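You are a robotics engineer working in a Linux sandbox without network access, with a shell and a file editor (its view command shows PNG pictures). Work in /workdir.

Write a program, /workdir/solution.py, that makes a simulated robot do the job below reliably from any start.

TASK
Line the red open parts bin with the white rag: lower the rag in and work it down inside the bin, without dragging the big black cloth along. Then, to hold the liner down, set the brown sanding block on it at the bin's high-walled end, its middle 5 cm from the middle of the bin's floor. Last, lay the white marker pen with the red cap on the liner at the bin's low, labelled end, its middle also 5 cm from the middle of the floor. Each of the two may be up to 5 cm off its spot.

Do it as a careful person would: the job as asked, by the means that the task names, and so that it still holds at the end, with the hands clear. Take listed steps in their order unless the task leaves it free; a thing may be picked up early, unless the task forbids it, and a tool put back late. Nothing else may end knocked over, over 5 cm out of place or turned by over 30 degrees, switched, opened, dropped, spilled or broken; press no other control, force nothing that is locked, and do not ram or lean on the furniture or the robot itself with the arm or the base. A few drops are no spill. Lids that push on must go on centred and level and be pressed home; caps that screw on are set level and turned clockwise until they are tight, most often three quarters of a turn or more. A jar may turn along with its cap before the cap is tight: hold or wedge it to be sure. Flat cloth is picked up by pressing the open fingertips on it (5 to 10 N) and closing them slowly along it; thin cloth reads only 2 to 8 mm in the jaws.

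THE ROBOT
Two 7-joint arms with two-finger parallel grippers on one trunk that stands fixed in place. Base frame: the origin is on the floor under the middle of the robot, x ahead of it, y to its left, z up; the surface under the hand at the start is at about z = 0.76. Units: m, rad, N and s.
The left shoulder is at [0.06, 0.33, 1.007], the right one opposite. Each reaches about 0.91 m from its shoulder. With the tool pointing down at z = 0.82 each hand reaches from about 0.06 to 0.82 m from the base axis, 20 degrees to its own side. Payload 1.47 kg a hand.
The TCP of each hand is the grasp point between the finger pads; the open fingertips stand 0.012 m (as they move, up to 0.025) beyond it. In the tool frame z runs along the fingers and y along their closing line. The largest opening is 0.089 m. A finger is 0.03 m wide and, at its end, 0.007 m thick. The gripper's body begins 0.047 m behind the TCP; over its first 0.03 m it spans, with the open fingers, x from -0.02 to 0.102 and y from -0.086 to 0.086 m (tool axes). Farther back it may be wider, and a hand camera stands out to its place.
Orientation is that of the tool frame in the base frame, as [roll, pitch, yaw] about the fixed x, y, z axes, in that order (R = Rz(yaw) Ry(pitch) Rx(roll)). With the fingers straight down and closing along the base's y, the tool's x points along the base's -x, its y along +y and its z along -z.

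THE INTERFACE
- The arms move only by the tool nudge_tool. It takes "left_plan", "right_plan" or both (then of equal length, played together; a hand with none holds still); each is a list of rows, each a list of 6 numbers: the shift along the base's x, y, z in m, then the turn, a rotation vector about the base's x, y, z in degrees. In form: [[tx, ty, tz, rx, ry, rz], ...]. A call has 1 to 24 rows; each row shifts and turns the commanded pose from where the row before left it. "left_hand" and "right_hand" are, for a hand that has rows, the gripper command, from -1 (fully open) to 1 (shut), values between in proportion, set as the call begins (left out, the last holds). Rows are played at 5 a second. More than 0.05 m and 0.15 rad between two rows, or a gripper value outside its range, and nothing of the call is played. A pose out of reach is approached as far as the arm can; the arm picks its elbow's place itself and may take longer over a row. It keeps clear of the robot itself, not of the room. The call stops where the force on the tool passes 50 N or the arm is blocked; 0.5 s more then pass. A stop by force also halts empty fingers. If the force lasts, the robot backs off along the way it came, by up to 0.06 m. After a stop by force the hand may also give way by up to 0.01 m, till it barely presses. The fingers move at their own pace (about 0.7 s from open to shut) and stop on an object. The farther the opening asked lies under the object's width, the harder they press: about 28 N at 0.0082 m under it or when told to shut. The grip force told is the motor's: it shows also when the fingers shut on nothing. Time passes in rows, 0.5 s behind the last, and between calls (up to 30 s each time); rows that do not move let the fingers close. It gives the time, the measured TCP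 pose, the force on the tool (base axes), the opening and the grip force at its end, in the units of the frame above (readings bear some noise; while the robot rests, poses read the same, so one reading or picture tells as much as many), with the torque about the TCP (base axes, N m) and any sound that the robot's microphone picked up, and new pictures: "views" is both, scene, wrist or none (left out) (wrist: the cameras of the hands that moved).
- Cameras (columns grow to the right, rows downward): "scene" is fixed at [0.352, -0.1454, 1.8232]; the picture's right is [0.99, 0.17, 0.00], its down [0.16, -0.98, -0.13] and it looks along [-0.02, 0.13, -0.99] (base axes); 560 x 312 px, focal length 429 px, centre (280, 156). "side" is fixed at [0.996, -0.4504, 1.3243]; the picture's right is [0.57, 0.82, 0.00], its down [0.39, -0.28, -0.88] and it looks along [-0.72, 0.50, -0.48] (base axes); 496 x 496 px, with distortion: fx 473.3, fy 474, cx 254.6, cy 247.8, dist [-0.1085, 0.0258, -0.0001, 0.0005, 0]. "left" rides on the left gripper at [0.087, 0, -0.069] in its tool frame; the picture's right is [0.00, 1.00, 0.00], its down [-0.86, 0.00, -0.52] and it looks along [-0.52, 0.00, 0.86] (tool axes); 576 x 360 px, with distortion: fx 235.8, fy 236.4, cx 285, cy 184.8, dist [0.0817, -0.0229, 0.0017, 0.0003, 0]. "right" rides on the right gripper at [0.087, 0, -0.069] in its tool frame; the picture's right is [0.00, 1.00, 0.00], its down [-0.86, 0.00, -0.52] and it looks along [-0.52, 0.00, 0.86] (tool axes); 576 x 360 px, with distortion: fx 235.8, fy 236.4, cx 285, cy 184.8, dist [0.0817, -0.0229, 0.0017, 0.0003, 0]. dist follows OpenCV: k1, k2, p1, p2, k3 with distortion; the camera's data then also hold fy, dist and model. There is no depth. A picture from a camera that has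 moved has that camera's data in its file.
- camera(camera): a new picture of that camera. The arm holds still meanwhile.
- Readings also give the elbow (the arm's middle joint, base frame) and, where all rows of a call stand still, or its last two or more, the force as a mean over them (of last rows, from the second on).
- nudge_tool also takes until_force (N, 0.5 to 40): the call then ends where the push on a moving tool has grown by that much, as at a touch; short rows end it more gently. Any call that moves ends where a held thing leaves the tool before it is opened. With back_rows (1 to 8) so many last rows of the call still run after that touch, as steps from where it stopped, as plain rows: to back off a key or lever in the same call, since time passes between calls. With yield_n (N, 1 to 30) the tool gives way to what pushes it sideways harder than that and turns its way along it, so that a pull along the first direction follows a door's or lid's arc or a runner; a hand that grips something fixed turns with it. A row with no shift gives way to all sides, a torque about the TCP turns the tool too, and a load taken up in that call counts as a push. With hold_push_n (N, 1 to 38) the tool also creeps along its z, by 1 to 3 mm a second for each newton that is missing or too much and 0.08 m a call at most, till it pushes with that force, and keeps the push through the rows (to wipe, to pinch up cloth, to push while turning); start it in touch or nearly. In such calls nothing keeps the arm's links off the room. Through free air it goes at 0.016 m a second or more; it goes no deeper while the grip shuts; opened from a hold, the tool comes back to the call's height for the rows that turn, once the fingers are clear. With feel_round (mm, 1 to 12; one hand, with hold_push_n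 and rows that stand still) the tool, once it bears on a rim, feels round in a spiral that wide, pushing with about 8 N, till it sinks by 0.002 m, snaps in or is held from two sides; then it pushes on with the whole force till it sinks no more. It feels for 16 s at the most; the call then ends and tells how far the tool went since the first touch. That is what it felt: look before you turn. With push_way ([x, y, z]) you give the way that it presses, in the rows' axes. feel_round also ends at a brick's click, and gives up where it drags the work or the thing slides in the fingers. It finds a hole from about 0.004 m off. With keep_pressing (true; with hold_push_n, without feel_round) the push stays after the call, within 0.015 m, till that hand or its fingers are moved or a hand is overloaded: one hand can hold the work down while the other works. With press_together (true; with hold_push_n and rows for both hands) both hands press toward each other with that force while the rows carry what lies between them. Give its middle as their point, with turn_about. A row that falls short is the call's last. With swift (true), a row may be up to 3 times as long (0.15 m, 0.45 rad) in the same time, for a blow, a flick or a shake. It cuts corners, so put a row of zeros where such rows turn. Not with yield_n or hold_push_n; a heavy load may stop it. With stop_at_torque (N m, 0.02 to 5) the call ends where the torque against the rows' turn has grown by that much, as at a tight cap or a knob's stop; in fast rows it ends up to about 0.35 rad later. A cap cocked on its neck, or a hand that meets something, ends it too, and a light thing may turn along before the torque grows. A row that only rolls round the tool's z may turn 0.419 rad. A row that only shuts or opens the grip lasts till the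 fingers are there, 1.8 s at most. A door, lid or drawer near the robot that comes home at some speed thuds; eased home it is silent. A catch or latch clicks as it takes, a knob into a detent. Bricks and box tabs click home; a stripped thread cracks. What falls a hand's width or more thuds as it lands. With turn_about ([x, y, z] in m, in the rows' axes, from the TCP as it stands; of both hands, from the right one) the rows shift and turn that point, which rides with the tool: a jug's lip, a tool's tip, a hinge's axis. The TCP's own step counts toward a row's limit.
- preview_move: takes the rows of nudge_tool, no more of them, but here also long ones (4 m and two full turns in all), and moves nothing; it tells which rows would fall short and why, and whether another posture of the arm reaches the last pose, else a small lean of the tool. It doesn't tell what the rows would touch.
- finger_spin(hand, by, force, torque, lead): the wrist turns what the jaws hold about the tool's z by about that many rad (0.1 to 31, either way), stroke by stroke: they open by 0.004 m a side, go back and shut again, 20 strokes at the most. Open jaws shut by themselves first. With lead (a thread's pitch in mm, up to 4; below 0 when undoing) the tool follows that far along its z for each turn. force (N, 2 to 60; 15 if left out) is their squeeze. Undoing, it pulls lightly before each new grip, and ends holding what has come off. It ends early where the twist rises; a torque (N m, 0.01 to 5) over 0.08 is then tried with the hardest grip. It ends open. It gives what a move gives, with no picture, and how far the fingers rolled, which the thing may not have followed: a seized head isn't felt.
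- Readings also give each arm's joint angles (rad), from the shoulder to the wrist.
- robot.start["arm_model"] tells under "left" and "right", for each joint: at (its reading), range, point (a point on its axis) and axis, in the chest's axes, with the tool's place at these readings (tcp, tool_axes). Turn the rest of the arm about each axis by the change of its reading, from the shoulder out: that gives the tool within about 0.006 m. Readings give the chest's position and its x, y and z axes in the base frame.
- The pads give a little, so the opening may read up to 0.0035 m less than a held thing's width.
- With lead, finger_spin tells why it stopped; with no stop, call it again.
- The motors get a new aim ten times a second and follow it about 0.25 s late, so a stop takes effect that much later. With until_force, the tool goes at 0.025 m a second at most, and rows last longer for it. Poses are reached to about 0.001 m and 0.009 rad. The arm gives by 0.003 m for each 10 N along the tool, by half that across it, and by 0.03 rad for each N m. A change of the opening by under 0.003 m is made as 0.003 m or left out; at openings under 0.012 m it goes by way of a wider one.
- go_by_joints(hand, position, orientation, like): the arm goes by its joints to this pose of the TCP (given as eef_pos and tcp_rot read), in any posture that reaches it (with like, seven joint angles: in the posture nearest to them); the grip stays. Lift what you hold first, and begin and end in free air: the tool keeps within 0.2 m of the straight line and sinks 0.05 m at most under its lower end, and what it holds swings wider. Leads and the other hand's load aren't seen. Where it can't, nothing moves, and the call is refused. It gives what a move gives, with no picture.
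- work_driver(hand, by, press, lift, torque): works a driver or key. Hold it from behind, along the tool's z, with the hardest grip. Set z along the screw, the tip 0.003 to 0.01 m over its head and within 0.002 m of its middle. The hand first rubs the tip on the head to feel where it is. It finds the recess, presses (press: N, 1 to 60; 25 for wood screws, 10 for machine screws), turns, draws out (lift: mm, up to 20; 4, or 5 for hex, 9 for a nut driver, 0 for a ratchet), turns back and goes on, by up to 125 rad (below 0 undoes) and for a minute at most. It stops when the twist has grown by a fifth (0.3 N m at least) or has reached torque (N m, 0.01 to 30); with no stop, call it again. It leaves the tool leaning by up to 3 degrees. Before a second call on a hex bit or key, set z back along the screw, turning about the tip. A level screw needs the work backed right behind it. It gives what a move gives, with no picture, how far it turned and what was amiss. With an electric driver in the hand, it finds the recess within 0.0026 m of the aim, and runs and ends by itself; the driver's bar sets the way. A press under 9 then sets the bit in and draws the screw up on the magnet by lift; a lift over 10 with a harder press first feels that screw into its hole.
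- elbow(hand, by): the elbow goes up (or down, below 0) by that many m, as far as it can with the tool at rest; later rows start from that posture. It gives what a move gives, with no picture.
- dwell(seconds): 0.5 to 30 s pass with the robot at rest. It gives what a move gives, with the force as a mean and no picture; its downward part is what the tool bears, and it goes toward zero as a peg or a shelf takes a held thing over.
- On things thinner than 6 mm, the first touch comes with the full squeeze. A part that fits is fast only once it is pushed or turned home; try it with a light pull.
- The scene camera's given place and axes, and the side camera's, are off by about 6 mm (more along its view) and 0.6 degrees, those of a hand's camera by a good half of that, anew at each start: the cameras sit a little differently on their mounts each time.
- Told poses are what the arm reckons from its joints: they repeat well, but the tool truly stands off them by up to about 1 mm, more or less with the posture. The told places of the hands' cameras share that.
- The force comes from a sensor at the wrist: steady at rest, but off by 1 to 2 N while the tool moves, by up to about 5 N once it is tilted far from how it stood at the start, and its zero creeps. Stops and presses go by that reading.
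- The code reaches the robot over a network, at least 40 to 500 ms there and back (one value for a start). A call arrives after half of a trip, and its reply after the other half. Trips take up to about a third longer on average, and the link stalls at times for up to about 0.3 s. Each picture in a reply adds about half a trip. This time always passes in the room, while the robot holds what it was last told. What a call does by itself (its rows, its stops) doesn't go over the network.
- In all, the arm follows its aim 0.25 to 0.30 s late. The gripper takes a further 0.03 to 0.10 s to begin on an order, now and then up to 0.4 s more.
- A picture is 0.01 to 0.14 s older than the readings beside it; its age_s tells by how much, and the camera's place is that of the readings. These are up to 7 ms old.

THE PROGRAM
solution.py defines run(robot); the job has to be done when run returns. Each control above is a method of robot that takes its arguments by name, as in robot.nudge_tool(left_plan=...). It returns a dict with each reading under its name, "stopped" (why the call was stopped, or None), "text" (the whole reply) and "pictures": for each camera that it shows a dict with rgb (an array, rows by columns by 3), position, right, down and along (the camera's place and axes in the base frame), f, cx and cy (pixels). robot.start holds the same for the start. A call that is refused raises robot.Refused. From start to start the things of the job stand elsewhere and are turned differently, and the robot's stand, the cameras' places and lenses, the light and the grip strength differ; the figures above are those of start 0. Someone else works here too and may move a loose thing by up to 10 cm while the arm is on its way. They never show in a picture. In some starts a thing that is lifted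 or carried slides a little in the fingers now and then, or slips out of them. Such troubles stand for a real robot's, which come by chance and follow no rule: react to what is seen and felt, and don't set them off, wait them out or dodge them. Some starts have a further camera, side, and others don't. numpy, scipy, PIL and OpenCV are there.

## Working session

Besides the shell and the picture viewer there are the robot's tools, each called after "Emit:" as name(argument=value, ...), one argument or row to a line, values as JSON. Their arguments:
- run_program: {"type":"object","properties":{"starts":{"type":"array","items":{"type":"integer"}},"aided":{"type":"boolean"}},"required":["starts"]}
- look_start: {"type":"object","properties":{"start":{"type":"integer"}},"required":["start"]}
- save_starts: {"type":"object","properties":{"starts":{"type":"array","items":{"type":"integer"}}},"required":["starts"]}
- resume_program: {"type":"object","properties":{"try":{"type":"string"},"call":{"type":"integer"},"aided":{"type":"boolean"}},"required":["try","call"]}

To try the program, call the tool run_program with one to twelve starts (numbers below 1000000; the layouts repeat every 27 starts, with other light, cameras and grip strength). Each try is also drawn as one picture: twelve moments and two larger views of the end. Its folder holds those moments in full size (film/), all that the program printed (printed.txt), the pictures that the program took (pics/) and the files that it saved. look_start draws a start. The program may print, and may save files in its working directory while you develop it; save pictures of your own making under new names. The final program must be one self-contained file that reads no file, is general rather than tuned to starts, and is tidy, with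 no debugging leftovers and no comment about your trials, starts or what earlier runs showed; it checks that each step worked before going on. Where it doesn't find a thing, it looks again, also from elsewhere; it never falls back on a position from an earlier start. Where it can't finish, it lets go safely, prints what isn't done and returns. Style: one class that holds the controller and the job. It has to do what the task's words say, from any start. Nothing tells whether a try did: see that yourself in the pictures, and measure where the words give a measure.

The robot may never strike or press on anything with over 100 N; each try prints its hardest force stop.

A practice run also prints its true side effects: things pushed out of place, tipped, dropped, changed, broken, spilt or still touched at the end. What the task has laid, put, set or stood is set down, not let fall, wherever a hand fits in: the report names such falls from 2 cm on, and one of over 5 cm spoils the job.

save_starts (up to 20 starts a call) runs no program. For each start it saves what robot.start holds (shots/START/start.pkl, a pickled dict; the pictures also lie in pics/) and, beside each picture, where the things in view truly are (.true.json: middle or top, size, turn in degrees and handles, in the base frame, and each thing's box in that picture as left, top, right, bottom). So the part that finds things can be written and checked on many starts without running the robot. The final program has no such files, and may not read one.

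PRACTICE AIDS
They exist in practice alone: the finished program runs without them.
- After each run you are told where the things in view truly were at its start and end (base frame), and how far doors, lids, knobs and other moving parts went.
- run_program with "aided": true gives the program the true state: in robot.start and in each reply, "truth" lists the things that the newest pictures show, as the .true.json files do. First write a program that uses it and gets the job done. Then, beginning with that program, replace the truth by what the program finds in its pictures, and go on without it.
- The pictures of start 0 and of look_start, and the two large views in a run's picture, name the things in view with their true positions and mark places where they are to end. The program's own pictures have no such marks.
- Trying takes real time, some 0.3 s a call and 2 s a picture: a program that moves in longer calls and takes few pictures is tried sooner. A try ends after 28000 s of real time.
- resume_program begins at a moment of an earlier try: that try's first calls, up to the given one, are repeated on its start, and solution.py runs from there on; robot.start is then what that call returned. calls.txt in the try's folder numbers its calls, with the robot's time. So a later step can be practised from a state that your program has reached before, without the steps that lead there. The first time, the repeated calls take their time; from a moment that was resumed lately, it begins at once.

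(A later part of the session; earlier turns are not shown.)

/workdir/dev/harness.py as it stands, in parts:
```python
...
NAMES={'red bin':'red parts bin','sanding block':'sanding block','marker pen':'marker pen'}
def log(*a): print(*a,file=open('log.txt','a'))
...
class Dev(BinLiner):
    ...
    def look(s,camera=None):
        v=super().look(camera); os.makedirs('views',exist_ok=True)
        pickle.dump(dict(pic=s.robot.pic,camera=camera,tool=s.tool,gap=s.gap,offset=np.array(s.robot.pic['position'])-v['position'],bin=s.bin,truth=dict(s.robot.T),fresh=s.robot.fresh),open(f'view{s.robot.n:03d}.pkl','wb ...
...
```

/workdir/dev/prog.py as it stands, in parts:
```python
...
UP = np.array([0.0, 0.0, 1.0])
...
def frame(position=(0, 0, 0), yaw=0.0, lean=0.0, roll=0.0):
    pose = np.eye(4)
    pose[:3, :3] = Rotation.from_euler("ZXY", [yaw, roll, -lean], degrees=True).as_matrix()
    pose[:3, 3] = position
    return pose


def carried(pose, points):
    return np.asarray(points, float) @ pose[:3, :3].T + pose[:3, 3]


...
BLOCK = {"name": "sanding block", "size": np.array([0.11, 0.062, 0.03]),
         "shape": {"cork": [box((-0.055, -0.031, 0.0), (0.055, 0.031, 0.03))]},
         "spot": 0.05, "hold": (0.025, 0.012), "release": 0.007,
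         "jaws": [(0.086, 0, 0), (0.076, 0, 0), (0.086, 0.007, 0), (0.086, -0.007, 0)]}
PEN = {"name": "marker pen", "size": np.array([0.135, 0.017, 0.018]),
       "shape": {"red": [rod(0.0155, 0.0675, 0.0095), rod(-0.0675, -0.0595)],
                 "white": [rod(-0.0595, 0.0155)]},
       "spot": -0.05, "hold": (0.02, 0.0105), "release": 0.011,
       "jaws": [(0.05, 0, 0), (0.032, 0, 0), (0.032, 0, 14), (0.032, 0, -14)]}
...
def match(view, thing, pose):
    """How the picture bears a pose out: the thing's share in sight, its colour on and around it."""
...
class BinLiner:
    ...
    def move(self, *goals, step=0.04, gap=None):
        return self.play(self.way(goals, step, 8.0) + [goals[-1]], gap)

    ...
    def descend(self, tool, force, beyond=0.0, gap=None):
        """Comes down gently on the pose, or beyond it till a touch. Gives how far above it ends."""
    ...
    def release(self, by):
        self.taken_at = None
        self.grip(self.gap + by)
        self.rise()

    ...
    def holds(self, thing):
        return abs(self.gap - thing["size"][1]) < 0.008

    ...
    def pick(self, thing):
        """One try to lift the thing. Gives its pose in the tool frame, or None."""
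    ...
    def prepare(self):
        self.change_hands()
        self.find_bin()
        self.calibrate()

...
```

Emit:
run_program(
  starts=[1,3,4,5,7,8,10,11,12,13,14,15],
  aided=true,
)

```text
start 1: the program ran to its end; ended at 210 s after 114 calls; force stops 0; side effects: none; picture: runs/017_start1/film.png
truly, at the start (base frame, m): white rag middle [0.728, -0.085, 0.771], its own corners [[0.571, -0.084, 0.762], [0.65, -0.143, 0.761], [0.902, -0.166, 0.761], [0.785, 0.019, 0.761]], 90% lying open; red parts bin middle [0.409, -0.095, 0.822], turned -159.0 degrees; sanding block middle [0.447, -0.414, 0.775], turned 24.0 degrees; reject bin top [0.409, -0.095, 0.764], turned -159.0 degrees; marker pen middle [0.3, 0.176, 0.769], turned 150.0 degrees; sanded steel tube middle [0.679, 0.287, 0.778], turned -13.0 degrees; sanded steel tube middle [0.684, 0.279, 0.767], turned -13.0 degrees; sanded steel tube middle [0.69, 0.298, 0.778], turned -13.0 degrees; sanded steel tube middle [0.69, 0.291, 0.767], turned -13.0 degrees; sanded steel tube middle [0.688, 0.312, 0.778], turned -13.0 degrees
truly, at the end (base frame, m): white rag middle [0.728, -0.085, 0.771], its own corners [[0.571, -0.084, 0.762], [0.65, -0.143, 0.761], [0.902, -0.166, 0.761], [0.785, 0.019, 0.761]], 90% lying open; red parts bin middle [0.409, -0.095, 0.822], turned -159.0 degrees; sanding block middle [0.424, -0.135, 0.779], turned 64.0 degrees; reject bin top [0.409, -0.095, 0.764], turned -159.0 degrees; marker pen middle [0.383, -0.056, 0.774], turned 69.0 degrees; sander lever middle [0.63, -0.471, 0.867], turned to -11.0 degrees (shut -11.0, open 1.0); air sander middle [0.63, -0.484, 0.818], turned -90.0 degrees
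truly, parts that move: sander lever turns from -11 (shut) to 1 (open) degrees: -11 at the start, -11 to -11 on the way, -11 at the end; sander pad turns from 0 (shut) to 360 (open) degrees: -0 at the start, -0 to -0 on the way, -0 at the end; blow gun trigger turns from 0 (shut) to 15 (open) degrees: -0 at the start, -0 to -0 on the way, -0 at the end
The sanding block is set down on its spot.
The marker pen is set down on its spot.

start 3: the program ran to its end; ended at 126 s after 74 calls; force stops 0; side effects: none; picture: runs/017_start3/film.png
truly, at the start (base frame, m): white rag middle [0.728, -0.035, 0.771], its own corners [[0.571, -0.034, 0.762], [0.65, -0.093, 0.761], [0.902, -0.116, 0.761], [0.785, 0.069, 0.761]], 90% lying open; red parts bin middle [0.394, -0.058, 0.822], turned -79.0 degrees; sanding block middle [0.432, -0.225, 0.775], turned -157.0 degrees; reject bin top [0.394, -0.058, 0.764], turned -79.0 degrees; marker pen middle [0.29, 0.161, 0.769], turned 67.0 degrees
truly, at the end (base frame, m): white rag middle [0.728, -0.035, 0.771], its own corners [[0.571, -0.034, 0.762], [0.65, -0.093, 0.761], [0.902, -0.116, 0.761], [0.785, 0.069, 0.761]], 90% lying open; red parts bin middle [0.393, -0.058, 0.822], turned -79.0 degrees; sanding block middle [0.435, -0.047, 0.779], turned -122.0 degrees; reject bin top [0.393, -0.058, 0.764], turned -79.0 degrees; marker pen middle [0.337, -0.071, 0.773], turned 55.0 degrees; sander lever middle [0.63, -0.421, 0.867], turned to -11.0 degrees (shut -11.0, open 1.0)
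truly, parts that move: sander lever turns from -11 (shut) to 1 (open) degrees: -11 at the start, -11 to -11 on the way, -11 at the end; sander pad turns from 0 (shut) to 360 (open) degrees: -0 at the start, -0 to -0 on the way, -0 at the end
The sanding block is set down on its spot.
The marker pen is set down on its spot.

start 4: the program ran to its end; ended at 144 s after 91 calls; force stops 0; side effects: none; picture: runs/017_start4/film.png
truly, at the start (base frame, m): white rag middle [0.678, -0.085, 0.771], its own corners [[0.521, -0.084, 0.762], [0.6, -0.143, 0.761], [0.852, -0.166, 0.761], [0.735, 0.019, 0.761]], 90% lying open; red parts bin middle [0.261, -0.077, 0.822], turned -177.0 degrees; sanding block middle [0.372, -0.309, 0.775], turned -22.0 degrees; reject bin top [0.261, -0.077, 0.764], turned -177.0 degrees; marker pen middle [0.339, 0.182, 0.769], turned 105.0 degrees
truly, at the end (base frame, m): white rag middle [0.678, -0.085, 0.771], its own corners [[0.521, -0.084, 0.762], [0.6, -0.143, 0.761], [0.852, -0.166, 0.761], [0.735, 0.019, 0.761]], 90% lying open; red parts bin middle [0.261, -0.077, 0.822], turned -177.0 degrees; sanding block middle [0.262, -0.114, 0.779], turned -40.0 degrees; reject bin top [0.261, -0.077, 0.764], turned -177.0 degrees; marker pen middle [0.263, -0.025, 0.773], turned 136.0 degrees; sander lever middle [0.58, -0.471, 0.867], turned to -11.0 degrees (shut -11.0, open 1.0); air sander middle [0.58, -0.484, 0.818], turned -90.0 degrees; sander pad middle [0.58, -0.46, 0.768], turned to -0.0 degrees (shut 0.0, open 360.0); used P240 sanding disc middle [0.58, -0.46, 0.76], turned -90.0 degrees
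truly, parts that move: sander lever turns from -11 (shut) to 1 (open) degrees: -11 at the start, -11 to -11 on the way, -11 at the end; sander pad turns from 0 (shut) to 360 (open) degrees: -0 at the start, -0 to -0 on the way, -0 at the end
The sanding block is set down on its spot.
The marker pen is set down on its spot.

start 5: the program ran to its end; ended at 159 s after 97 calls; force stops 0; side effects: none; picture: runs/017_start5/film.png
truly, at the start (base frame, m): white rag middle [0.728, -0.035, 0.771], its own corners [[0.571, -0.034, 0.762], [0.65, -0.093, 0.761], [0.902, -0.116, 0.761], [0.785, 0.069, 0.761]], 90% lying open; red parts bin middle [0.382, -0.05, 0.822], turned -106.0 degrees; sanding block middle [0.629, -0.283, 0.775], turned -23.0 degrees; reject bin top [0.382, -0.05, 0.764], turned -106.0 degrees; marker pen middle [0.4, 0.119, 0.769], turned 13.0 degrees
truly, at the end (base frame, m): white rag middle [0.728, -0.035, 0.771], its own corners [[0.571, -0.034, 0.762], [0.65, -0.093, 0.761], [0.902, -0.116, 0.761], [0.785, 0.069, 0.761]], 90% lying open; red parts bin middle [0.379, -0.048, 0.822], turned -106.0 degrees; sanding block middle [0.411, -0.053, 0.779], turned -62.0 degrees; reject bin top [0.379, -0.048, 0.764], turned -106.0 degrees; marker pen middle [0.321, -0.037, 0.774], turned -59.0 degrees; sander lever middle [0.63, -0.421, 0.867], turned to -11.0 degrees (shut -11.0, open 1.0)
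truly, parts that move: sander lever turns from -11 (shut) to 1 (open) degrees: -11 at the start, -11 to -11 on the way, -11 at the end; sander pad turns from 0 (shut) to 360 (open) degrees: -0 at the start, -0 to -0 on the way, -0 at the end; blow gun trigger turns from 0 (shut) to 15 (open) degrees: -0 at the start, -0 to -0 on the way, -0 at the end
The sanding block is set down on its spot.
The marker pen is set down on its spot.

start 7: the program ran to its end; ended at 140 s after 86 calls; force stops 0; side effects: none; picture: runs/017_start7/film.png
truly, at the start (base frame, m): white rag middle [0.678, 0.015, 0.771], its own corners [[0.521, 0.016, 0.762], [0.6, -0.043, 0.761], [0.852, -0.066, 0.761], [0.735, 0.119, 0.761]], 90% lying open; red parts bin middle [0.348, 0.018, 0.822], turned -111.0 degrees; sanding block middle [0.58, -0.19, 0.775], turned -34.0 degrees; reject bin top [0.348, 0.018, 0.764], turned -111.0 degrees; marker pen middle [0.329, 0.208, 0.769], turned 9.0 degrees; sander lever middle [0.58, -0.371, 0.867], turned to -11.0 degrees (shut -11.0, open 1.0); air sander middle [0.58, -0.384, 0.818], turned -90.0 degrees
truly, at the end (base frame, m): white rag middle [0.678, 0.015, 0.771], its own corners [[0.521, 0.016, 0.762], [0.6, -0.043, 0.761], [0.852, -0.066, 0.761], [0.735, 0.119, 0.761]], 90% lying open; red parts bin middle [0.348, 0.018, 0.822], turned -111.0 degrees; sanding block middle [0.385, 0.007, 0.779], turned 26.0 degrees; reject bin top [0.348, 0.018, 0.764], turned -111.0 degrees; marker pen middle [0.3, 0.041, 0.773], turned 22.0 degrees; sander lever middle [0.58, -0.371, 0.867], turned to -11.0 degrees (shut -11.0, open 1.0); air sander middle [0.58, -0.384, 0.818], turned -90.0 degrees; sanded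 steel tube middle [0.62, 0.5, 0.798], turned -14.0 degrees
truly, parts that move: sander lever turns from -11 (shut) to 1 (open) degrees: -11 at the start, -11 to -11 on the way, -11 at the end; sander pad turns from 0 (shut) to 360 (open) degrees: -0 at the start, -0 to -0 on the way, -0 at the end; blow gun trigger turns from 0 (shut) to 15 (open) degrees: -0 at the start, -0 to -0 on the way, -0 at the end
The sanding block is set down on its spot.
The marker pen is set down on its spot.

start 8: the program ran to its end; ended at 283 s after 166 calls; force stops 0; side effects: none; picture: runs/017_start8/film.png
truly, at the start (base frame, m): white rag middle [0.678, -0.035, 0.771], its own corners [[0.521, -0.034, 0.762], [0.6, -0.093, 0.761], [0.852, -0.116, 0.761], [0.735, 0.069, 0.761]], 90% lying open; red parts bin middle [0.277, -0.014, 0.822], turned 3.0 degrees; sanding block middle [0.327, -0.377, 0.775], turned 40.0 degrees; reject bin top [0.277, -0.014, 0.764], turned 3.0 degrees; marker pen middle [0.254, 0.206, 0.769], turned 175.0 degrees; sander lever middle [0.58, -0.421, 0.867], turned to -11.0 degrees (shut -11.0, open 1.0)
truly, at the end (base frame, m): white rag middle [0.678, -0.035, 0.771], its own corners [[0.521, -0.034, 0.762], [0.6, -0.093, 0.761], [0.852, -0.116, 0.761], [0.735, 0.069, 0.761]], 90% lying open; red parts bin middle [0.277, -0.014, 0.822], turned 3.0 degrees; sanding block middle [0.274, 0.024, 0.779], turned 139.0 degrees; reject bin top [0.277, -0.014, 0.764], turned 3.0 degrees; marker pen middle [0.28, -0.061, 0.773], turned -44.0 degrees; sander lever middle [0.58, -0.421, 0.867], turned to -11.0 degrees (shut -11.0, open 1.0); air sander middle [0.58, -0.434, 0.818], turned -90.0 degrees; sanded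 steel tube middle [0.62, 0.45, 0.798], turned -14.0 degrees
truly, parts that move: sander lever turns from -11 (shut) to 1 (open) degrees: -11 at the start, -11 to -11 on the way, -11 at the end; sander pad turns from 0 (shut) to 360 (open) degrees: -0 at the start, -0 to -0 on the way, -0 at the end; blow gun trigger turns from 0 (shut) to 15 (open) degrees: -0 at the start, -0 to -0 on the way, -0 at the end
The sanding block is set down on its spot.
Stopped, as the marker pen is nowhere to be seen. Not done: laying the pen on the liner.

start 10: the program ran to its end; ended at 140 s after 76 calls; force stops 0; side effects: none; picture: runs/017_start10/film.png
truly, at the start (base frame, m): white rag middle [0.778, -0.085, 0.771], its own corners [[0.621, -0.084, 0.762], [0.7, -0.143, 0.761], [0.952, -0.166, 0.761], [0.835, 0.019, 0.761]], 90% lying open; red parts bin middle [0.452, -0.1, 0.822], turned 169.0 degrees; sanding block middle [0.49, -0.408, 0.775], turned -147.0 degrees; reject bin top [0.452, -0.1, 0.764], turned 169.0 degrees; marker pen middle [0.421, 0.145, 0.769], turned -147.0 degrees
truly, at the end (base frame, m): white rag middle [0.778, -0.085, 0.771], its own corners [[0.621, -0.084, 0.762], [0.7, -0.143, 0.761], [0.952, -0.166, 0.761], [0.835, 0.019, 0.761]], 90% lying open; red parts bin middle [0.452, -0.099, 0.822], turned 169.0 degrees; sanding block middle [0.449, -0.134, 0.779], turned -148.0 degrees; reject bin top [0.452, -0.099, 0.764], turned 169.0 degrees; marker pen middle [0.464, -0.039, 0.773], turned -149.0 degrees; sander lever middle [0.68, -0.471, 0.867], turned to -11.0 degrees (shut -11.0, open 1.0)
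truly, parts that move: sander lever turns from -11 (shut) to 1 (open) degrees: -11 at the start, -11 to -11 on the way, -11 at the end; sander pad turns from 0 (shut) to 360 (open) degrees: -0 at the start, -0 to -0 on the way, -0 at the end; blow gun trigger turns from 0 (shut) to 15 (open) degrees: -0 at the start, -0 to -0 on the way, -0 at the end
The sanding block is set down on its spot.
The marker pen is set down on its spot.

start 11: the program ran to its end; ended at 134 s after 82 calls; force stops 0; side effects: none; picture: runs/017_start11/film.png
truly, at the start (base frame, m): white rag middle [0.728, -0.035, 0.771], its own corners [[0.571, -0.034, 0.762], [0.65, -0.093, 0.761], [0.902, -0.116, 0.761], [0.785, 0.069, 0.761]], 90% lying open; red parts bin middle [0.397, 0.092, 0.822], turned 2.0 degrees; sanding block middle [0.549, -0.236, 0.775], turned 20.0 degrees; reject bin top [0.397, 0.092, 0.764], turned 2.0 degrees; marker pen middle [0.463, 0.301, 0.769], turned -85.0 degrees
truly, at the end (base frame, m): white rag middle [0.728, -0.035, 0.771], its own corners [[0.571, -0.034, 0.762], [0.65, -0.093, 0.761], [0.902, -0.116, 0.761], [0.785, 0.069, 0.761]], 90% lying open; red parts bin middle [0.397, 0.092, 0.822], turned 2.0 degrees; sanding block middle [0.397, 0.134, 0.779], turned 45.0 degrees; reject bin top [0.397, 0.092, 0.764], turned 2.0 degrees; marker pen middle [0.393, 0.045, 0.773], turned -130.0 degrees; sander lever middle [0.63, -0.421, 0.867], turned to -11.0 degrees (shut -11.0, open 1.0)
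truly, parts that move: sander lever turns from -11 (shut) to 1 (open) degrees: -11 at the start, -11 to -11 on the way, -11 at the end; sander pad turns from 0 (shut) to 360 (open) degrees: -0 at the start, -0 to -0 on the way, -0 at the end; blow gun trigger turns from 0 (shut) to 15 (open) degrees: -0 at the start, -0 to -0 on the way, -0 at the end
The sanding block is set down on its spot.
The marker pen is set down on its spot.

start 12: the program ran to its end; ended at 126 s after 74 calls; force stops 0; side effects: none; picture: runs/017_start12/film.png
truly, at the start (base frame, m): white rag middle [0.728, -0.035, 0.771], its own corners [[0.571, -0.034, 0.762], [0.65, -0.093, 0.761], [0.902, -0.116, 0.761], [0.785, 0.069, 0.761]], 90% lying open; red parts bin middle [0.326, -0.002, 0.822], turned -87.0 degrees; sanding block middle [0.44, -0.198, 0.775], turned 69.0 degrees; reject bin top [0.326, -0.002, 0.764], turned -87.0 degrees; marker pen middle [0.29, 0.186, 0.769], turned -28.0 degrees; sander lever middle [0.63, -0.421, 0.867], turned to -11.0 degrees (shut -11.0, open 1.0)
truly, at the end (base frame, m): white rag middle [0.728, -0.035, 0.771], its own corners [[0.571, -0.034, 0.762], [0.65, -0.093, 0.761], [0.902, -0.116, 0.761], [0.785, 0.069, 0.761]], 90% lying open; red parts bin middle [0.326, -0.002, 0.822], turned -87.0 degrees; sanding block middle [0.368, 0.002, 0.779], turned 50.0 degrees; reject bin top [0.326, -0.002, 0.764], turned -87.0 degrees; marker pen middle [0.282, -0.006, 0.773], turned -135.0 degrees; sander lever middle [0.63, -0.421, 0.867], turned to -11.0 degrees (shut -11.0, open 1.0)
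truly, parts that move: sander lever turns from -11 (shut) to 1 (open) degrees: -11 at the start, -11 to -11 on the way, -11 at the end; sander pad turns from 0 (shut) to 360 (open) degrees: -0 at the start, -0 to -0 on the way, -0 at the end
The sanding block is set down on its spot.
The marker pen is set down on its spot.

start 13: the program ran to its end; ended at 156 s after 91 calls; force stops 0; side effects: none; picture: runs/017_start13/film.png
truly, at the start (base frame, m): white rag middle [0.728, 0.015, 0.771], its own corners [[0.571, 0.016, 0.762], [0.65, -0.043, 0.761], [0.902, -0.066, 0.761], [0.785, 0.119, 0.761]], 90% lying open; red parts bin middle [0.311, 0.038, 0.822], turned 23.0 degrees; sanding block middle [0.416, -0.194, 0.775], turned 51.0 degrees; reject bin top [0.311, 0.038, 0.764], turned 23.0 degrees; marker pen middle [0.37, 0.311, 0.769], turned 117.0 degrees
truly, at the end (base frame, m): white rag middle [0.728, 0.015, 0.771], its own corners [[0.571, 0.016, 0.762], [0.65, -0.043, 0.761], [0.902, -0.066, 0.761], [0.785, 0.119, 0.761]], 90% lying open; red parts bin middle [0.311, 0.038, 0.822], turned 23.0 degrees; sanding block middle [0.297, 0.075, 0.779], turned 66.0 degrees; reject bin top [0.311, 0.038, 0.764], turned 23.0 degrees; marker pen middle [0.337, -0.007, 0.772], turned 72.0 degrees; sander lever middle [0.63, -0.371, 0.867], turned to -11.0 degrees (shut -11.0, open 1.0)
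truly, parts that move: sander lever turns from -11 (shut) to 1 (open) degrees: -11 at the start, -11 to -11 on the way, -11 at the end; sander pad turns from 0 (shut) to 360 (open) degrees: -0 at the start, -0 to -0 on the way, -0 at the end
The sanding block is set down on its spot.
The marker pen is set down on its spot.

start 14: the program ran to its end; ended at 158 s after 79 calls; force stops 0; side effects: none; picture: runs/017_start14/film.png
truly, at the start (base frame, m): white rag middle [0.778, 0.015, 0.771], its own corners [[0.621, 0.016, 0.762], [0.7, -0.043, 0.761], [0.952, -0.066, 0.761], [0.835, 0.119, 0.761]], 90% lying open; red parts bin middle [0.452, 0.032, 0.822], turned -71.0 degrees; sanding block middle [0.477, -0.159, 0.775], turned 84.0 degrees; reject bin top [0.452, 0.032, 0.764], turned -71.0 degrees; marker pen middle [0.379, 0.34, 0.769], turned -113.0 degrees
truly, at the end (base frame, m): white rag middle [0.778, 0.015, 0.771], its own corners [[0.621, 0.016, 0.762], [0.7, -0.043, 0.761], [0.952, -0.066, 0.761], [0.835, 0.119, 0.761]], 90% lying open; red parts bin middle [0.452, 0.032, 0.822], turned -71.0 degrees; sanding block middle [0.49, 0.048, 0.779], turned 65.0 degrees; reject bin top [0.452, 0.032, 0.764], turned -71.0 degrees; marker pen middle [0.407, 0.013, 0.773], turned -118.0 degrees
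truly, parts that move: sander lever turns from -11 (shut) to 1 (open) degrees: -11 at the start, -11 to -11 on the way, -11 at the end; sander pad turns from 0 (shut) to 360 (open) degrees: -0 at the start, -0 to -0 on the way, -0 at the end
The sanding block is set down on its spot.
The marker pen is set down on its spot.

start 15: the program ran to its end; ended at 148 s after 89 calls; force stops 0; side effects: none; picture: runs/017_start15/film.png
truly, at the start (base frame, m): white rag middle [0.678, -0.085, 0.771], its own corners [[0.521, -0.084, 0.762], [0.6, -0.143, 0.761], [0.852, -0.166, 0.761], [0.735, 0.019, 0.761]], 90% lying open; red parts bin middle [0.352, -0.118, 0.822], turned -175.0 degrees; sanding block middle [0.38, -0.364, 0.775], turned 56.0 degrees; reject bin top [0.352, -0.118, 0.764], turned -175.0 degrees; marker pen middle [0.214, 0.101, 0.769], turned 46.0 degrees; sander lever middle [0.58, -0.471, 0.867], turned to -11.0 degrees (shut -11.0, open 1.0); air sander middle [0.58, -0.484, 0.818], turned -90.0 degrees; sander pad middle [0.58, -0.46, 0.768], turned to -0.0 degrees (shut 0.0, open 360.0)
truly, at the end (base frame, m): white rag middle [0.678, -0.085, 0.771], its own corners [[0.521, -0.084, 0.762], [0.6, -0.143, 0.761], [0.852, -0.166, 0.761], [0.735, 0.019, 0.761]], 90% lying open; red parts bin middle [0.352, -0.118, 0.822], turned -175.0 degrees; sanding block middle [0.355, -0.159, 0.779], turned 144.0 degrees; reject bin top [0.352, -0.118, 0.764], turned -175.0 degrees; marker pen middle [0.35, -0.065, 0.773], turned -42.0 degrees; sander lever middle [0.58, -0.471, 0.867], turned to -11.0 degrees (shut -11.0, open 1.0); air sander middle [0.58, -0.484, 0.818], turned -90.0 degrees; sander pad middle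 [0.58, -0.46, 0.768], turned to -0.0 degrees (shut 0.0, open 360.0); used P240 sanding disc middle [0.58, -0.46, 0.76], turned -90.0 degrees
truly, parts that move: sander lever turns from -11 (shut) to 1 (open) degrees: -11 at the start, -11 to -11 on the way, -11 at the end; sander pad turns from 0 (shut) to 360 (open) degrees: -0 at the start, -0 to -0 on the way, -0 at the end; blow gun trigger turns from 0 (shut) to 15 (open) degrees: -0 at the start, -0 to -0 on the way, -0 at the end
The sanding block is set down on its spot.
The marker pen is set down on its spot.
```

```bash
cd /workdir; for s in 1 3 4 5 7 8 10 11 12 13 14 15; do echo "== $s: previews short $(grep -c preview: runs/017_start$s/log.txt)"; grep "truth\|left the tool" runs/017_start$s/log.txt | python -c "
import sys,re
for l in sys.stdin:
    if 'left the tool' in l: print('   LEFT',l[:50]); continue
    m=re.match(r'  truth (.*?) (\[.*?\]) (\S+) -> (\[.*?\]) (\S+) (\S+)',l); a=eval(m[2]); b=eval(m[4])
    if (a[2]<.83 and b[2]<.83) or 'bin' in m[1] or float(m[6])>3: print('  ',l.strip())
"; done; grep -n "marker" runs/017_start8/log.txt | sed -n 5,22p | cut -c1-150
```

```text
== 1: previews short 0
   truth sanding block [0.447, -0.414, 0.933] 25.0 -> [0.427, -0.122, 0.931] 64.0 4
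   LEFT #48 t=115.7/207 l n=9 [0.31, 0.169, 0.917] F [0.0,
   LEFT #59 t=137.6/241 l n=9 [0.316, 0.163, 0.897] F [0.2
   truth marker pen [0.306, 0.17, 0.769] 153.0 -> [0.305, 0.16, 0.77] 150.0 54
   LEFT #70 t=158.8/275 l n=9 [0.315, 0.154, 0.867] F [0.0
   truth marker pen [0.306, 0.156, 0.77] 148.0 -> [0.306, 0.156, 0.927] 148.0 72
   truth marker pen [0.306, 0.156, 0.926] 148.0 -> [0.387, -0.053, 0.927] 68.0 72
   truth marker pen [0.384, -0.055, 0.926] 68.0 -> [0.383, -0.056, 0.774] 69.0 72
== 3: previews short 0
   truth marker pen [0.29, 0.161, 0.769] 67.0 -> [0.29, 0.162, 0.925] 67.0 9
   truth marker pen [0.29, 0.162, 0.925] 67.0 -> [0.343, -0.058, 0.925] 53.0 9
   truth marker pen [0.343, -0.058, 0.925] 53.0 -> [0.336, -0.069, 0.925] 53.0 9
   truth marker pen [0.336, -0.069, 0.925] 53.0 -> [0.336, -0.069, 0.787] 54.0 17
   truth marker pen [0.336, -0.069, 0.787] 54.0 -> [0.337, -0.071, 0.773] 55.0 18
== 4: previews short 1
   truth sanding block [0.372, -0.309, 0.775] -22.0 -> [0.282, -0.281, 0.775] -21.0 0
== 5: previews short 0
   truth sanding block [0.413, -0.053, 0.931] -63.0 -> [0.414, -0.052, 0.786] -63.0 7
   truth marker pen [0.4, 0.119, 0.769] 13.0 -> [0.401, 0.186, 0.77] 28.0 36
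   truth marker pen [0.4, 0.186, 0.77] 29.0 -> [0.4, 0.186, 0.925] 29.0 36
   truth marker pen [0.4, 0.186, 0.925] 29.0 -> [0.329, -0.04, 0.925] -62.0 36
   truth marker pen [0.323, -0.035, 0.925] -58.0 -> [0.323, -0.036, 0.834] -58.0 37
   truth marker pen [0.323, -0.036, 0.834] -58.0 -> [0.323, -0.036, 0.926] -58.0 37
   truth marker pen [0.321, -0.036, 0.925] -58.0 -> [0.321, -0.037, 0.78] -58.0 36
== 7: previews short 0
   truth sanding block [0.58, -0.19, 0.775] -34.0 -> [0.663, -0.218, 0.775] -35.0 0
== 8: previews short 2
   LEFT #22 t=45.7/89 r n=9 [0.344, -0.365, 0.897] F [-0.5
   LEFT #33 t=66.2/129 r n=9 [0.342, -0.369, 0.945] F [-0.
   truth sanding block [0.326, -0.382, 0.775] 42.0 -> [0.381, -0.375, 0.775] 90.0 0
   LEFT #46 t=91.2/175 r n=16 [0.352, -0.257, 0.95] F [0.0
   LEFT #57 t=110.9/210 r n=9 [0.368, -0.305, 0.95] F [-0.
   truth sanding block [0.371, -0.324, 0.775] 98.0 -> [0.217, -0.304, 0.775] 140.0 180
   truth sanding block [0.218, -0.302, 0.775] 139.0 -> [0.218, -0.303, 0.933] 140.0 180
   truth sanding block [0.218, -0.303, 0.933] 139.0 -> [0.271, 0.022, 0.929] 141.0 175
   truth sanding block [0.273, 0.025, 0.93] 140.0 -> [0.272, 0.025, 0.783] 139.0 177
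   LEFT #103 t=218.6/418 l n=22 until=3.50 [0.29, -0.069, 
   truth marker pen [0.254, 0.206, 0.769] 175.0 -> [0.28, -0.061, 0.773] -44.0 145
== 10: previews short 0
   truth marker pen [0.42, 0.145, 0.769] -148.0 -> [0.42, 0.145, 0.924] -148.0 6
   truth marker pen [0.42, 0.145, 0.924] -148.0 -> [0.456, -0.045, 0.926] -148.0 6
   truth marker pen [0.456, -0.045, 0.926] -148.0 -> [0.462, -0.037, 0.925] -143.0 6
   truth marker pen [0.462, -0.037, 0.925] -143.0 -> [0.461, -0.038, 0.791] -145.0 16
   truth marker pen [0.461, -0.038, 0.791] -145.0 -> [0.464, -0.039, 0.773] -149.0 0
== 11: previews short 6
== 12: previews short 0
== 13: previews short 0
   truth marker pen [0.37, 0.311, 0.769] 117.0 -> [0.385, 0.366, 0.768] 113.0 39
   truth marker pen [0.386, 0.367, 0.768] 113.0 -> [0.387, 0.367, 0.923] 113.0 38
   truth marker pen [0.387, 0.367, 0.923] 113.0 -> [0.342, -0.005, 0.923] 67.0 38
   truth marker pen [0.337, -0.007, 0.924] 71.0 -> [0.338, -0.007, 0.772] 72.0 38
== 14: previews short 0
== 15: previews short 0
   truth sanding block [0.38, -0.364, 0.775] 56.0 -> [0.367, -0.307, 0.775] 55.0 0
112:  #81 see marker pen None
113:  #82 see marker pen [0.253 0.205 0.76 ] err [-0.5 -0.8  0. ] -0.3 tilt 0 [1.   0.85 0.01]
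124:  #91 see marker pen [0.253 0.207 0.76 ] err [-1.   0.6  0. ] -0.7 tilt 0 [1.   0.75 0.01]
129:  #94 see marker pen [0.252 0.206 0.76 ] err [-1.8 -0.1  0. ] -0.5 tilt 0 [1.   0.75 0.01]
142:  truth marker pen [0.254, 0.206, 0.769] 175.0 -> [0.28, -0.061, 0.773] -44.0 145
146:  #106 see marker pen None
147:  #107 see marker pen None
148:  #107 see marker pen None
149:  #108 see marker pen None
150:  #108 see marker pen None
151:  #109 see marker pen None
152:  #109 see marker pen None
154:  #111 see marker pen None
155:  #111 see marker pen None
157:  #113 see marker pen None
158:  #113 see marker pen None
167:  #122 see marker pen None
168:  #122 see marker pen None
```

```bash
cd /workdir && grep -v "see red\|preview\|best" runs/017_start8/log.txt | sed -n 12,108p | cut -c1-175; grep -A12 "^#4[3-7]" runs/017_start1/log.txt | head -0; sed -n 1,3p runs/017_start8/printed.txt
```

```text
  #15 see sanding block [ 0.328 -0.377  0.76 ] err [ 0.9 -0.3  0. ] -0.5 tilt 0 [1.   0.97 0.  ]
#16 t=33.4/63 r n=21 right=-0.93 [0.342, -0.367, 0.95] F [-0.3, 0.0, -0.1] gap 0.086 J7 -0.5 
  #17 see sanding block [ 0.33  -0.377  0.76 ] err [3.2 0.3 0. ] -0.5 tilt 0 [1.   0.94 0.  ]
#18 t=34.9/67 r n=2 right=-0.93 [0.344, -0.365, 0.949] F [-0.2, 0.1, 0.2] gap 0.086 J7 -0.5 
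#19 t=42.1/80 r n=22 until=4.00 [0.344, -0.365, 0.791] F [0.0, 0.1, 0.1] gap 0.086 J7 -0.5 
#20 t=43.6/83 r n=2 right=1.00 [0.344, -0.365, 0.792] F [0.0, 0.1, 0.3] gap 0.062 J7 -0.5 
  in_fingers err [3.2 1.8 0.2] 0.5 tilt 0 -> err [1.7 0.6 0.2] 0.5 tilt 0
#22 t=45.7/89 r n=9 [0.344, -0.365, 0.897] F [-0.5, 0.1, -0.4] gap 0.0 J7 -0.5 STOP row 6 (right hand): the held thing left the tool; the commanded pose 
#23 t=47.4/92 r n=2 right=-0.93 [0.343, -0.365, 0.897] F [-0.1, -0.1, 0.0] gap 0.086 J7 -0.5 
#24 t=49.1/95 r n=4 [0.344, -0.364, 0.95] F [-0.2, 0.1, -0.1] gap 0.086 J7 -0.5 
#25 t=50.6/97 r n=4 right=-1.00 [0.278, -0.416, 1.015] F [-0.1, 0.1, 0.0] gap 0.0887 J7 -0.5 
  #26 see sanding block [ 0.327 -0.381  0.76 ] err [ 2.2 -0.3  0. ] -0.5 tilt 0 [1.   0.96 0.  ]
#27 t=53.4/103 r n=4 right=-0.93 [0.34, -0.369, 0.95] F [-0.1, 0.1, 0.0] gap 0.086 J7 -0.5 
  #28 see sanding block [ 0.328 -0.38   0.76 ] err [3.2 0.7 0. ] -0.8 tilt 0 [1.   0.94 0.  ]
#29 t=54.9/107 r n=2 right=-0.93 [0.342, -0.368, 0.95] F [-0.3, 0.2, 0.0] gap 0.086 J7 -0.5 
#30 t=62.0/119 r n=22 until=4.00 [0.341, -0.368, 0.791] F [-0.2, 0.0, 0.0] gap 0.086 J7 -0.6 
#31 t=63.5/122 r n=2 right=1.00 [0.342, -0.369, 0.792] F [-0.3, 0.0, 2.0] gap 0.062 J7 -0.6 
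  in_fingers err [2.9 1.2 0.8] 0.2 tilt 0 -> err [ 1.4 -0.1  0.8] 0.2 tilt 0
#33 t=66.2/129 r n=9 [0.342, -0.369, 0.945] F [-0.3, -0.1, 0.1] gap 0.0 J7 -0.5 STOP row 8 (right hand): the held thing left the tool; the commanded pose 
  truth sanding block [0.326, -0.382, 0.775] 42.0 -> [0.381, -0.375, 0.775] 90.0 0
#34 t=68.0/131 r n=2 right=-0.93 [0.342, -0.368, 0.945] F [-0.3, 0.2, 0.3] gap 0.0855 J7 -0.5 
#35 t=69.7/133 r n=4 right=-1.00 [0.278, -0.422, 1.016] F [-0.2, 0.2, -0.2] gap 0.0887 J7 -0.6 
  #36 see sanding block [ 0.382 -0.375  0.76 ] err [ 1.2 -0.5  0. ] -0.5 tilt 0 [1.   0.95 0.  ]
#37 t=72.7/140 r n=3 right=-1.00 [0.345, -0.428, 1.015] F [-0.3, -0.1, 0.0] gap 0.0887 J7 -0.8 
  #38 see sanding block [ 0.384 -0.376  0.76 ] err [ 2.9 -1.   0. ] 0.2 tilt 0 [1.   0.97 0.01]
#39 t=75.7/146 r n=6 right=-0.93 [0.384, -0.357, 0.95] F [-0.4, 0.2, 0.0] gap 0.0855 J7 -1.2 
  #40 see sanding block [ 0.384 -0.373  0.76 ] err [2.9 1.6 0. ] 0.9 tilt 0 [1.   0.94 0.  ]
#41 t=77.2/149 r n=2 right=-0.93 [0.383, -0.356, 0.95] F [-0.2, 0.0, 0.1] gap 0.0855 J7 -1.2 
#42 t=84.4/162 r n=22 until=4.00 [0.383, -0.356, 0.792] F [-0.3, 0.4, 0.0] gap 0.0855 J7 -1.2 
#43 t=86.4/165 r n=2 right=1.00 [0.383, -0.356, 0.792] F [-0.2, 0.5, 0.2] gap 0.0625 J7 -1.2 
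  in_fingers err [0.3 0.9 0.8] 0.9 tilt 0 -> err [0.3 0.4 0.8] 0.9 tilt 0
#45 t=89.3/171 r n=9 [0.383, -0.356, 0.95] F [-0.3, 0.2, -0.3] gap 0.0625 J7 -1.2 
  truth sanding block [0.383, -0.375, 0.775] 90.0 -> [0.383, -0.375, 0.933] 90.0 0
#46 t=91.2/175 r n=16 [0.352, -0.257, 0.95] F [0.0, 0.5, -0.2] gap 0.0 J7 -1.2 STOP row 4 (right hand): the held thing left the tool; the commanded pose 
  truth sanding block [0.383, -0.375, 0.933] 90.0 -> [0.37, -0.324, 0.775] 99.0 0
#47 t=92.9/178 r n=4 right=-1.00 [0.367, -0.339, 1.016] F [-0.2, 0.3, 0.0] gap 0.0887 J7 -1.3 
  #48 see sanding block [ 0.372 -0.322  0.76 ] err [1.6 1.6 0. ] -0.3 tilt 0 [1.   0.96 0.  ]
#49 t=95.7/183 r n=3 right=-1.00 [0.388, -0.385, 1.015] F [-0.4, 0.2, 0.1] gap 0.0887 J7 -1.4 
  #50 see sanding block [ 0.373 -0.324  0.76 ] err [ 2.6 -0.4  0. ] -0.6 tilt 0 [1.   0.96 0.  ]
#51 t=98.0/188 r n=4 right=-0.93 [0.37, -0.306, 0.95] F [-0.6, -0.1, 0.1] gap 0.0855 J7 -1.2 
  #52 see sanding block [ 0.371 -0.323  0.76 ] err [1.3 1.1 0. ] -1.6 tilt 0 [1.   0.94 0.  ]
#53 t=99.5/190 r n=2 right=-0.93 [0.369, -0.305, 0.95] F [-0.4, 0.2, 0.2] gap 0.0855 J7 -1.2 
#54 t=106.6/200 r n=22 until=4.00 [0.369, -0.304, 0.791] F [-0.4, 0.3, -0.1] gap 0.0855 J7 -1.2 
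#55 t=108.1/204 r n=2 right=1.00 [0.369, -0.305, 0.791] F [-0.4, 0.1, 0.4] gap 0.062 J7 -1.2 
  in_fingers err [0.3 1.3 0.3] -0.7 tilt 0 -> err [ 0.5 -0.2  0.3] -0.7 tilt 0
#57 t=110.9/210 r n=9 [0.368, -0.305, 0.95] F [-0.3, 0.4, 0.1] gap 0.0 J7 -1.2 STOP row 9 (right hand): the held thing left the tool; the commanded pose 
  truth sanding block [0.371, -0.324, 0.775] 98.0 -> [0.217, -0.304, 0.775] 140.0 180
#58 t=112.7/213 r n=2 right=-0.93 [0.368, -0.305, 0.95] F [-0.2, 0.3, 0.0] gap 0.086 J7 -1.2 
#59 t=114.4/216 r n=4 right=-1.00 [0.375, -0.387, 1.015] F [-0.3, 0.4, 0.1] gap 0.0887 J7 -1.3 
  #60 see sanding block [ 0.225 -0.305  0.76 ] err [ 7.7 -1.4  0. ] 0.4 tilt 180 [1.   0.91 0.  ]
#61 t=116.9/221 r n=5 right=-1.00 [0.251, -0.366, 1.015] F [-0.4, 0.2, 0.0] gap 0.0887 J7 -1.4 
  #62 see sanding block [ 0.219 -0.302  0.76 ] err [2.1 1.8 0. ] -0.4 tilt 180 [1.   0.96 0.  ]
#63 t=120.0/227 r n=5 right=-0.93 [0.205, -0.29, 0.95] F [-0.3, 0.3, 0.1] gap 0.086 J7 -1.6 
  #64 see sanding block [ 0.218 -0.302  0.76 ] err [0.8 2.2 0. ] 0.2 tilt 180 [1.   0.92 0.  ]
#65 t=121.5/230 r n=2 right=-0.93 [0.205, -0.29, 0.95] F [-0.3, 0.2, 0.1] gap 0.086 J7 -1.6 
#66 t=128.6/240 r n=22 until=4.00 [0.204, -0.29, 0.792] F [-0.3, 0.3, 0.4] gap 0.086 J7 -1.7 
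#67 t=130.7/243 r n=2 right=1.00 [0.204, -0.29, 0.792] F [-0.4, 0.2, 0.3] gap 0.0625 J7 -1.7 
  in_fingers err [0.1 0.4 1.1] 1.3 tilt 180 -> err [ 0.9 -0.3  1.1] 1.3 tilt 180
#69 t=133.5/249 r n=9 [0.204, -0.29, 0.95] F [-0.1, 0.2, -0.4] gap 0.0625 J7 -1.6 
  truth sanding block [0.218, -0.302, 0.775] 139.0 -> [0.218, -0.303, 0.933] 140.0 180
#70 t=137.4/258 r n=13 [0.258, 0.034, 0.95] F [-0.2, 0.3, -0.3] gap 0.062 J7 -1.4 
  truth sanding block [0.218, -0.303, 0.933] 139.0 -> [0.271, 0.022, 0.929] 141.0 175
  in_fingers err [1.  0.9 4.4] -0.4 tilt 175 -> err [0.6 1.2 4.4] -0.4 tilt 175
#72 t=139.7/265 r n=2 [0.259, 0.037, 0.95] F [-0.1, 0.1, -0.2] gap 0.062 J7 -1.4 
#73 t=146.6/280 r n=23 until=3.50 [0.26, 0.038, 0.803] F [-0.3, 0.5, -0.3] gap 0.062 J7 -1.6 STOP row 22 (right hand): force by as much as was 
  truth sanding block [0.273, 0.025, 0.93] 140.0 -> [0.272, 0.025, 0.783] 139.0 177
#74 t=147.9/282 r n=2 right=-0.55 [0.26, 0.038, 0.803] F [0.0, 0.2, 0.1] gap 0.0688 J7 -1.6 
#75 t=150.5/286 r n=9 [0.26, 0.037, 0.95] F [0.0, 0.2, 0.1] gap 0.0688 J7 -1.4 
#76 t=152.2/289 r n=4 right=-1.00 [0.324, -0.007, 0.995] F [-0.1, 0.2, 0.1] gap 0.0887 J7 -1.5 
  #77 see sanding block [0.277 0.026 0.767] err [ 5.   0.6 -1. ] -0.9 tilt 177 [1.   0.95 0.01]
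  #78 see marker pen None
  #78 see marker pen None
  #79 see marker pen [ 0.168 -0.035  0.76 ] err [ -86. -241.    0.] -85.0 tilt 0 [0.93 0.73 0.15]
#80 t=157.5/301 r n=4 right=-1.00 [0.227, -0.061, 1.015] F [-0.1, 0.4, 0.0] gap 0.0887 J7 -1.5 
  #81 see marker pen None
  #81 see marker pen None
  #82 see marker pen [0.253 0.205 0.76 ] err [-0.5 -0.8  0. ] -0.3 tilt 0 [1.   0.85 0.01]
#83 t=164.7/316 r n=21 right=-1.00 [0.319, -0.519, 1.119] F [-0.3, 0.3, 0.0] gap 0.0887 J7 -0.1 
#84 t=169.8/324 l n=21 left_=-1.00 [0.331, 0.017, 1.024] F [0.3, 0.1, 0.1] gap 0.0887 J7 -2.0 
#86 t=176.2/334 l n=24 left_=-1.00 [0.226, -0.048, 1.027] F [0.6, 0.1, 0.4] gap 0.0887 J7 1.5 
#87 t=177.4/335 l n=2 left_=-1.00 [0.221, -0.05, 1.027] F [0.6, -0.2, 1.1] gap 0.0887 J7 1.6 
  calib left [ 0.0057 -0.0026  0.0021]
#90 t=181.4/343 l n=6 left_=-1.00 [0.227, 0.146, 1.015] F [0.6, -0.3, 0.4] gap 0.0887 J7 1.7 
  #91 see marker pen [0.253 0.207 0.76 ] err [-1.   0.6  0. ] -0.7 tilt 0 [1.   0.75 0.01]
#92 t=188.2/355 l n=24 left_=-0.12 [0.237, 0.189, 0.969] F [-0.1, -0.1, 0.2] gap 0.05 J7 -0.9 
#93 t=191.3/360 l n=12 left_=-0.12 [0.242, 0.209, 0.949] F [0.4, -0.7, -0.1] gap 0.05 J7 -2.0 
  #94 see marker pen [0.252 0.206 0.76 ] err [-1.8 -0.1  0. ] -0.5 tilt 0 [1.   0.75 0.01]
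#95 t=193.0/363 l n=2 left_=-0.12 [0.241, 0.207, 0.949] F [0.1, -0.1, 0.4] gap 0.05 J7 -2.0 
#96 t=200.0/373 l n=21 until=4.00 [0.24, 0.207, 0.794] F [0.2, -0.3, 0.0] gap 0.05 J7 -2.0 
#97 t=201.5/376 l n=2 left_=1.00 [0.24, 0.207, 0.794] F [0.1, -0.5, 0.9] gap 0.0168 J7 -2.0 
  in_fingers err [-2.4 -0.1  0.5] -0.2 tilt 0 -> err [-0.4 -0.2  0.5] -0.2 tilt 0
#99 t=204.4/384 l n=9 [0.24, 0.207, 0.95] F [-0.1, -0.1, -0.2] gap 0.0168 J7 -2.0 
#100 t=209.9/399 l n=21 [0.298, -0.069, 0.949] F [0.4, 0.3, 0.5] gap 0.0168 J7 0.6 
  in_fingers err [  35.4 -267.7  155. ] 145.7 tilt 0 -> err [  41.2 -272.4  155. ] 145.7 tilt 0
#102 t=212.7/407 l n=2 [0.29, -0.07, 0.95] F [0.4, 0.3, 0.1] gap 0.0168 J7 0.5 
#103 t=218.6/418 l n=22 until=3.50 [0.29, -0.069, 0.816] F [0.5, 0.1, 0.1] gap 0.0 J7 0.6 STOP row 18 (left hand): the held thing left the tool; the commanded pose 
  truth marker pen [0.254, 0.206, 0.769] 175.0 -> [0.28, -0.061, 0.773] -44.0 145
The sanding block is set down on its spot.
Stopped, as the marker pen is nowhere to be seen. Not done: laying the pen on the liner.
```

```bash
cd /workdir && cat > solution.py <<'EOF'
import sys; sys.path.insert(0,'/workdir/dev')
from harness import *
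def run(robot):
    d=Dev(robot); BLOCK['hold']=(0.0,0.008); PEN['hold']=(0.0,0.0075)
    d.prepare()
    def rel(th):
        d.look(); t=d.robot.T[NAMES[th['name']]]
        log('  REL',th['name'],np.round(1000*carried(np.linalg.inv(d.tool),t['centre']),1),t['tilt'],d.gap,d.state[d.hand+'_gripper_force'])
    for th in (BLOCK,PEN):
        for i in range(4):
            h=d.pick(th)
            if h is None: log('  REL lost'); continue
            log('  REL plan',np.round(1000*carried(h,th['size'][2]/2*UP),1)); rel(th); T=d.tool
            for s in (0.12,0):
                d.move(frame((s,0,0))@T,step=.03); rel(th)
                if not d.holds(th): break
            if d.holds(th): d.descend(d.taken_at,3.5,.01); log('  REL down',d.gap); d.release(.012)
            d.taken_at=None
EOF
cat > dev/quiet.txt <<'EOF'
EOF
echo ok
```

```text
ok
```

Emit:
run_program(
  starts=[1,8],
  aided=true,
)

```text
start 1: the program ran to its end; ended at 316 s after 172 calls; force stops 0; side effects: none; picture: runs/018_start1/film.png
truly, at the start (base frame, m): white rag middle [0.728, -0.085, 0.771], its own corners [[0.571, -0.084, 0.762], [0.65, -0.143, 0.761], [0.902, -0.166, 0.761], [0.785, 0.019, 0.761]], 90% lying open; red parts bin middle [0.409, -0.095, 0.822], turned -159.0 degrees; sanding block middle [0.447, -0.414, 0.775], turned 24.0 degrees; reject bin top [0.409, -0.095, 0.764], turned -159.0 degrees; marker pen middle [0.3, 0.176, 0.769], turned 150.0 degrees; sanded steel tube middle [0.679, 0.287, 0.778], turned -13.0 degrees; sanded steel tube middle [0.684, 0.279, 0.767], turned -13.0 degrees; sanded steel tube middle [0.69, 0.298, 0.778], turned -13.0 degrees; sanded steel tube middle [0.69, 0.291, 0.767], turned -13.0 degrees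; sanded steel tube middle [0.688, 0.312, 0.778], turned -13.0 degrees
truly, at the end (base frame, m): white rag middle [0.728, -0.085, 0.771], its own corners [[0.571, -0.084, 0.762], [0.65, -0.143, 0.761], [0.902, -0.166, 0.761], [0.785, 0.019, 0.761]], 90% lying open; red parts bin middle [0.409, -0.095, 0.822], turned -159.0 degrees; sanding block middle [0.45, -0.417, 0.775], turned 27.0 degrees; reject bin top [0.409, -0.095, 0.764], turned -159.0 degrees; marker pen middle [0.409, 0.164, 0.769], turned 153.0 degrees; sanded steel tube middle [0.679, 0.287, 0.778], turned -13.0 degrees; sanded steel tube middle [0.684, 0.279, 0.767], turned -13.0 degrees; sanded steel tube middle [0.69, 0.298, 0.778], turned -13.0 degrees; sanded steel tube middle [0.69, 0.291, 0.767], turned -13.0 degrees; sanded steel tube middle [0.688, 0.312, 0.778], turned -13.0 degrees; sanded steel tube middle [0.687, 0.318, 0.767], turned -13.0 degrees; sanded steel tube middle [0.69, 0.325, 0.777], turned -13.0 degrees; sanded steel tube middle [0.695, 0.33, 0.788], turned -13.0 degrees; sanded steel tube middle [0.698, 0.302, 0.767], turned -13.0 degrees; sanded steel tube middle [0.69, 0.338, 0.777], turned -13.0 degrees; sanded steel tube middle [0.683, 0.354, 0.777], turned -14.0 degrees
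truly, parts that move: sander lever turns from -11 (shut) to 1 (open) degrees: -11 at the start, -11 to -11 on the way, -11 at the end; sander pad turns from 0 (shut) to 360 (open) degrees: -0 at the start, -0 to -0 on the way, -0 at the end; blow gun trigger turns from 0 (shut) to 15 (open) degrees: -0 at the start, -0 to -0 on the way, -0 at the end

start 8: the program ran to its end; ended at 324 s after 184 calls; force stops 0; side effects: none; picture: runs/018_start8/film.png
truly, at the start (base frame, m): white rag middle [0.678, -0.035, 0.771], its own corners [[0.521, -0.034, 0.762], [0.6, -0.093, 0.761], [0.852, -0.116, 0.761], [0.735, 0.069, 0.761]], 90% lying open; red parts bin middle [0.277, -0.014, 0.822], turned 3.0 degrees; sanding block middle [0.327, -0.377, 0.775], turned 40.0 degrees; reject bin top [0.277, -0.014, 0.764], turned 3.0 degrees; marker pen middle [0.254, 0.206, 0.769], turned 175.0 degrees; sander lever middle [0.58, -0.421, 0.867], turned to -11.0 degrees (shut -11.0, open 1.0)
truly, at the end (base frame, m): white rag middle [0.678, -0.035, 0.771], its own corners [[0.521, -0.034, 0.762], [0.6, -0.093, 0.761], [0.852, -0.116, 0.761], [0.735, 0.069, 0.761]], 90% lying open; red parts bin middle [0.277, -0.014, 0.822], turned 3.0 degrees; sanding block middle [0.352, -0.316, 0.775], turned 40.0 degrees; reject bin top [0.277, -0.014, 0.764], turned 3.0 degrees; marker pen middle [0.255, 0.208, 0.769], turned 175.0 degrees; sander lever middle [0.58, -0.421, 0.867], turned to -11.0 degrees (shut -11.0, open 1.0); air sander middle [0.58, -0.434, 0.818], turned -90.0 degrees; sanded steel tube middle [0.629, 0.337, 0.778], turned -13.0 degrees; sanded steel tube middle [0.634, 0.329, 0.767], turned -13.0 degrees; sanded steel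 tube middle [0.64, 0.348, 0.778], turned -13.0 degrees; sanded steel tube middle [0.64, 0.341, 0.767], turned -13.0 degrees; sanded steel tube middle [0.638, 0.362, 0.778], turned -13.0 degrees; sanded steel tube middle [0.637, 0.368, 0.767], turned -13.0 degrees; sanded steel tube middle [0.64, 0.375, 0.777], turned -13.0 degrees
truly, parts that move: sander lever turns from -11 (shut) to 1 (open) degrees: -11 at the start, -11 to -11 on the way, -11 at the end; sander pad turns from 0 (shut) to 360 (open) degrees: -0 at the start, -0 to -0 on the way, -0 at the end; blow gun trigger turns from 0 (shut) to 15 (open) degrees: -0 at the start, -0 to -0 on the way, -0 at the end
```

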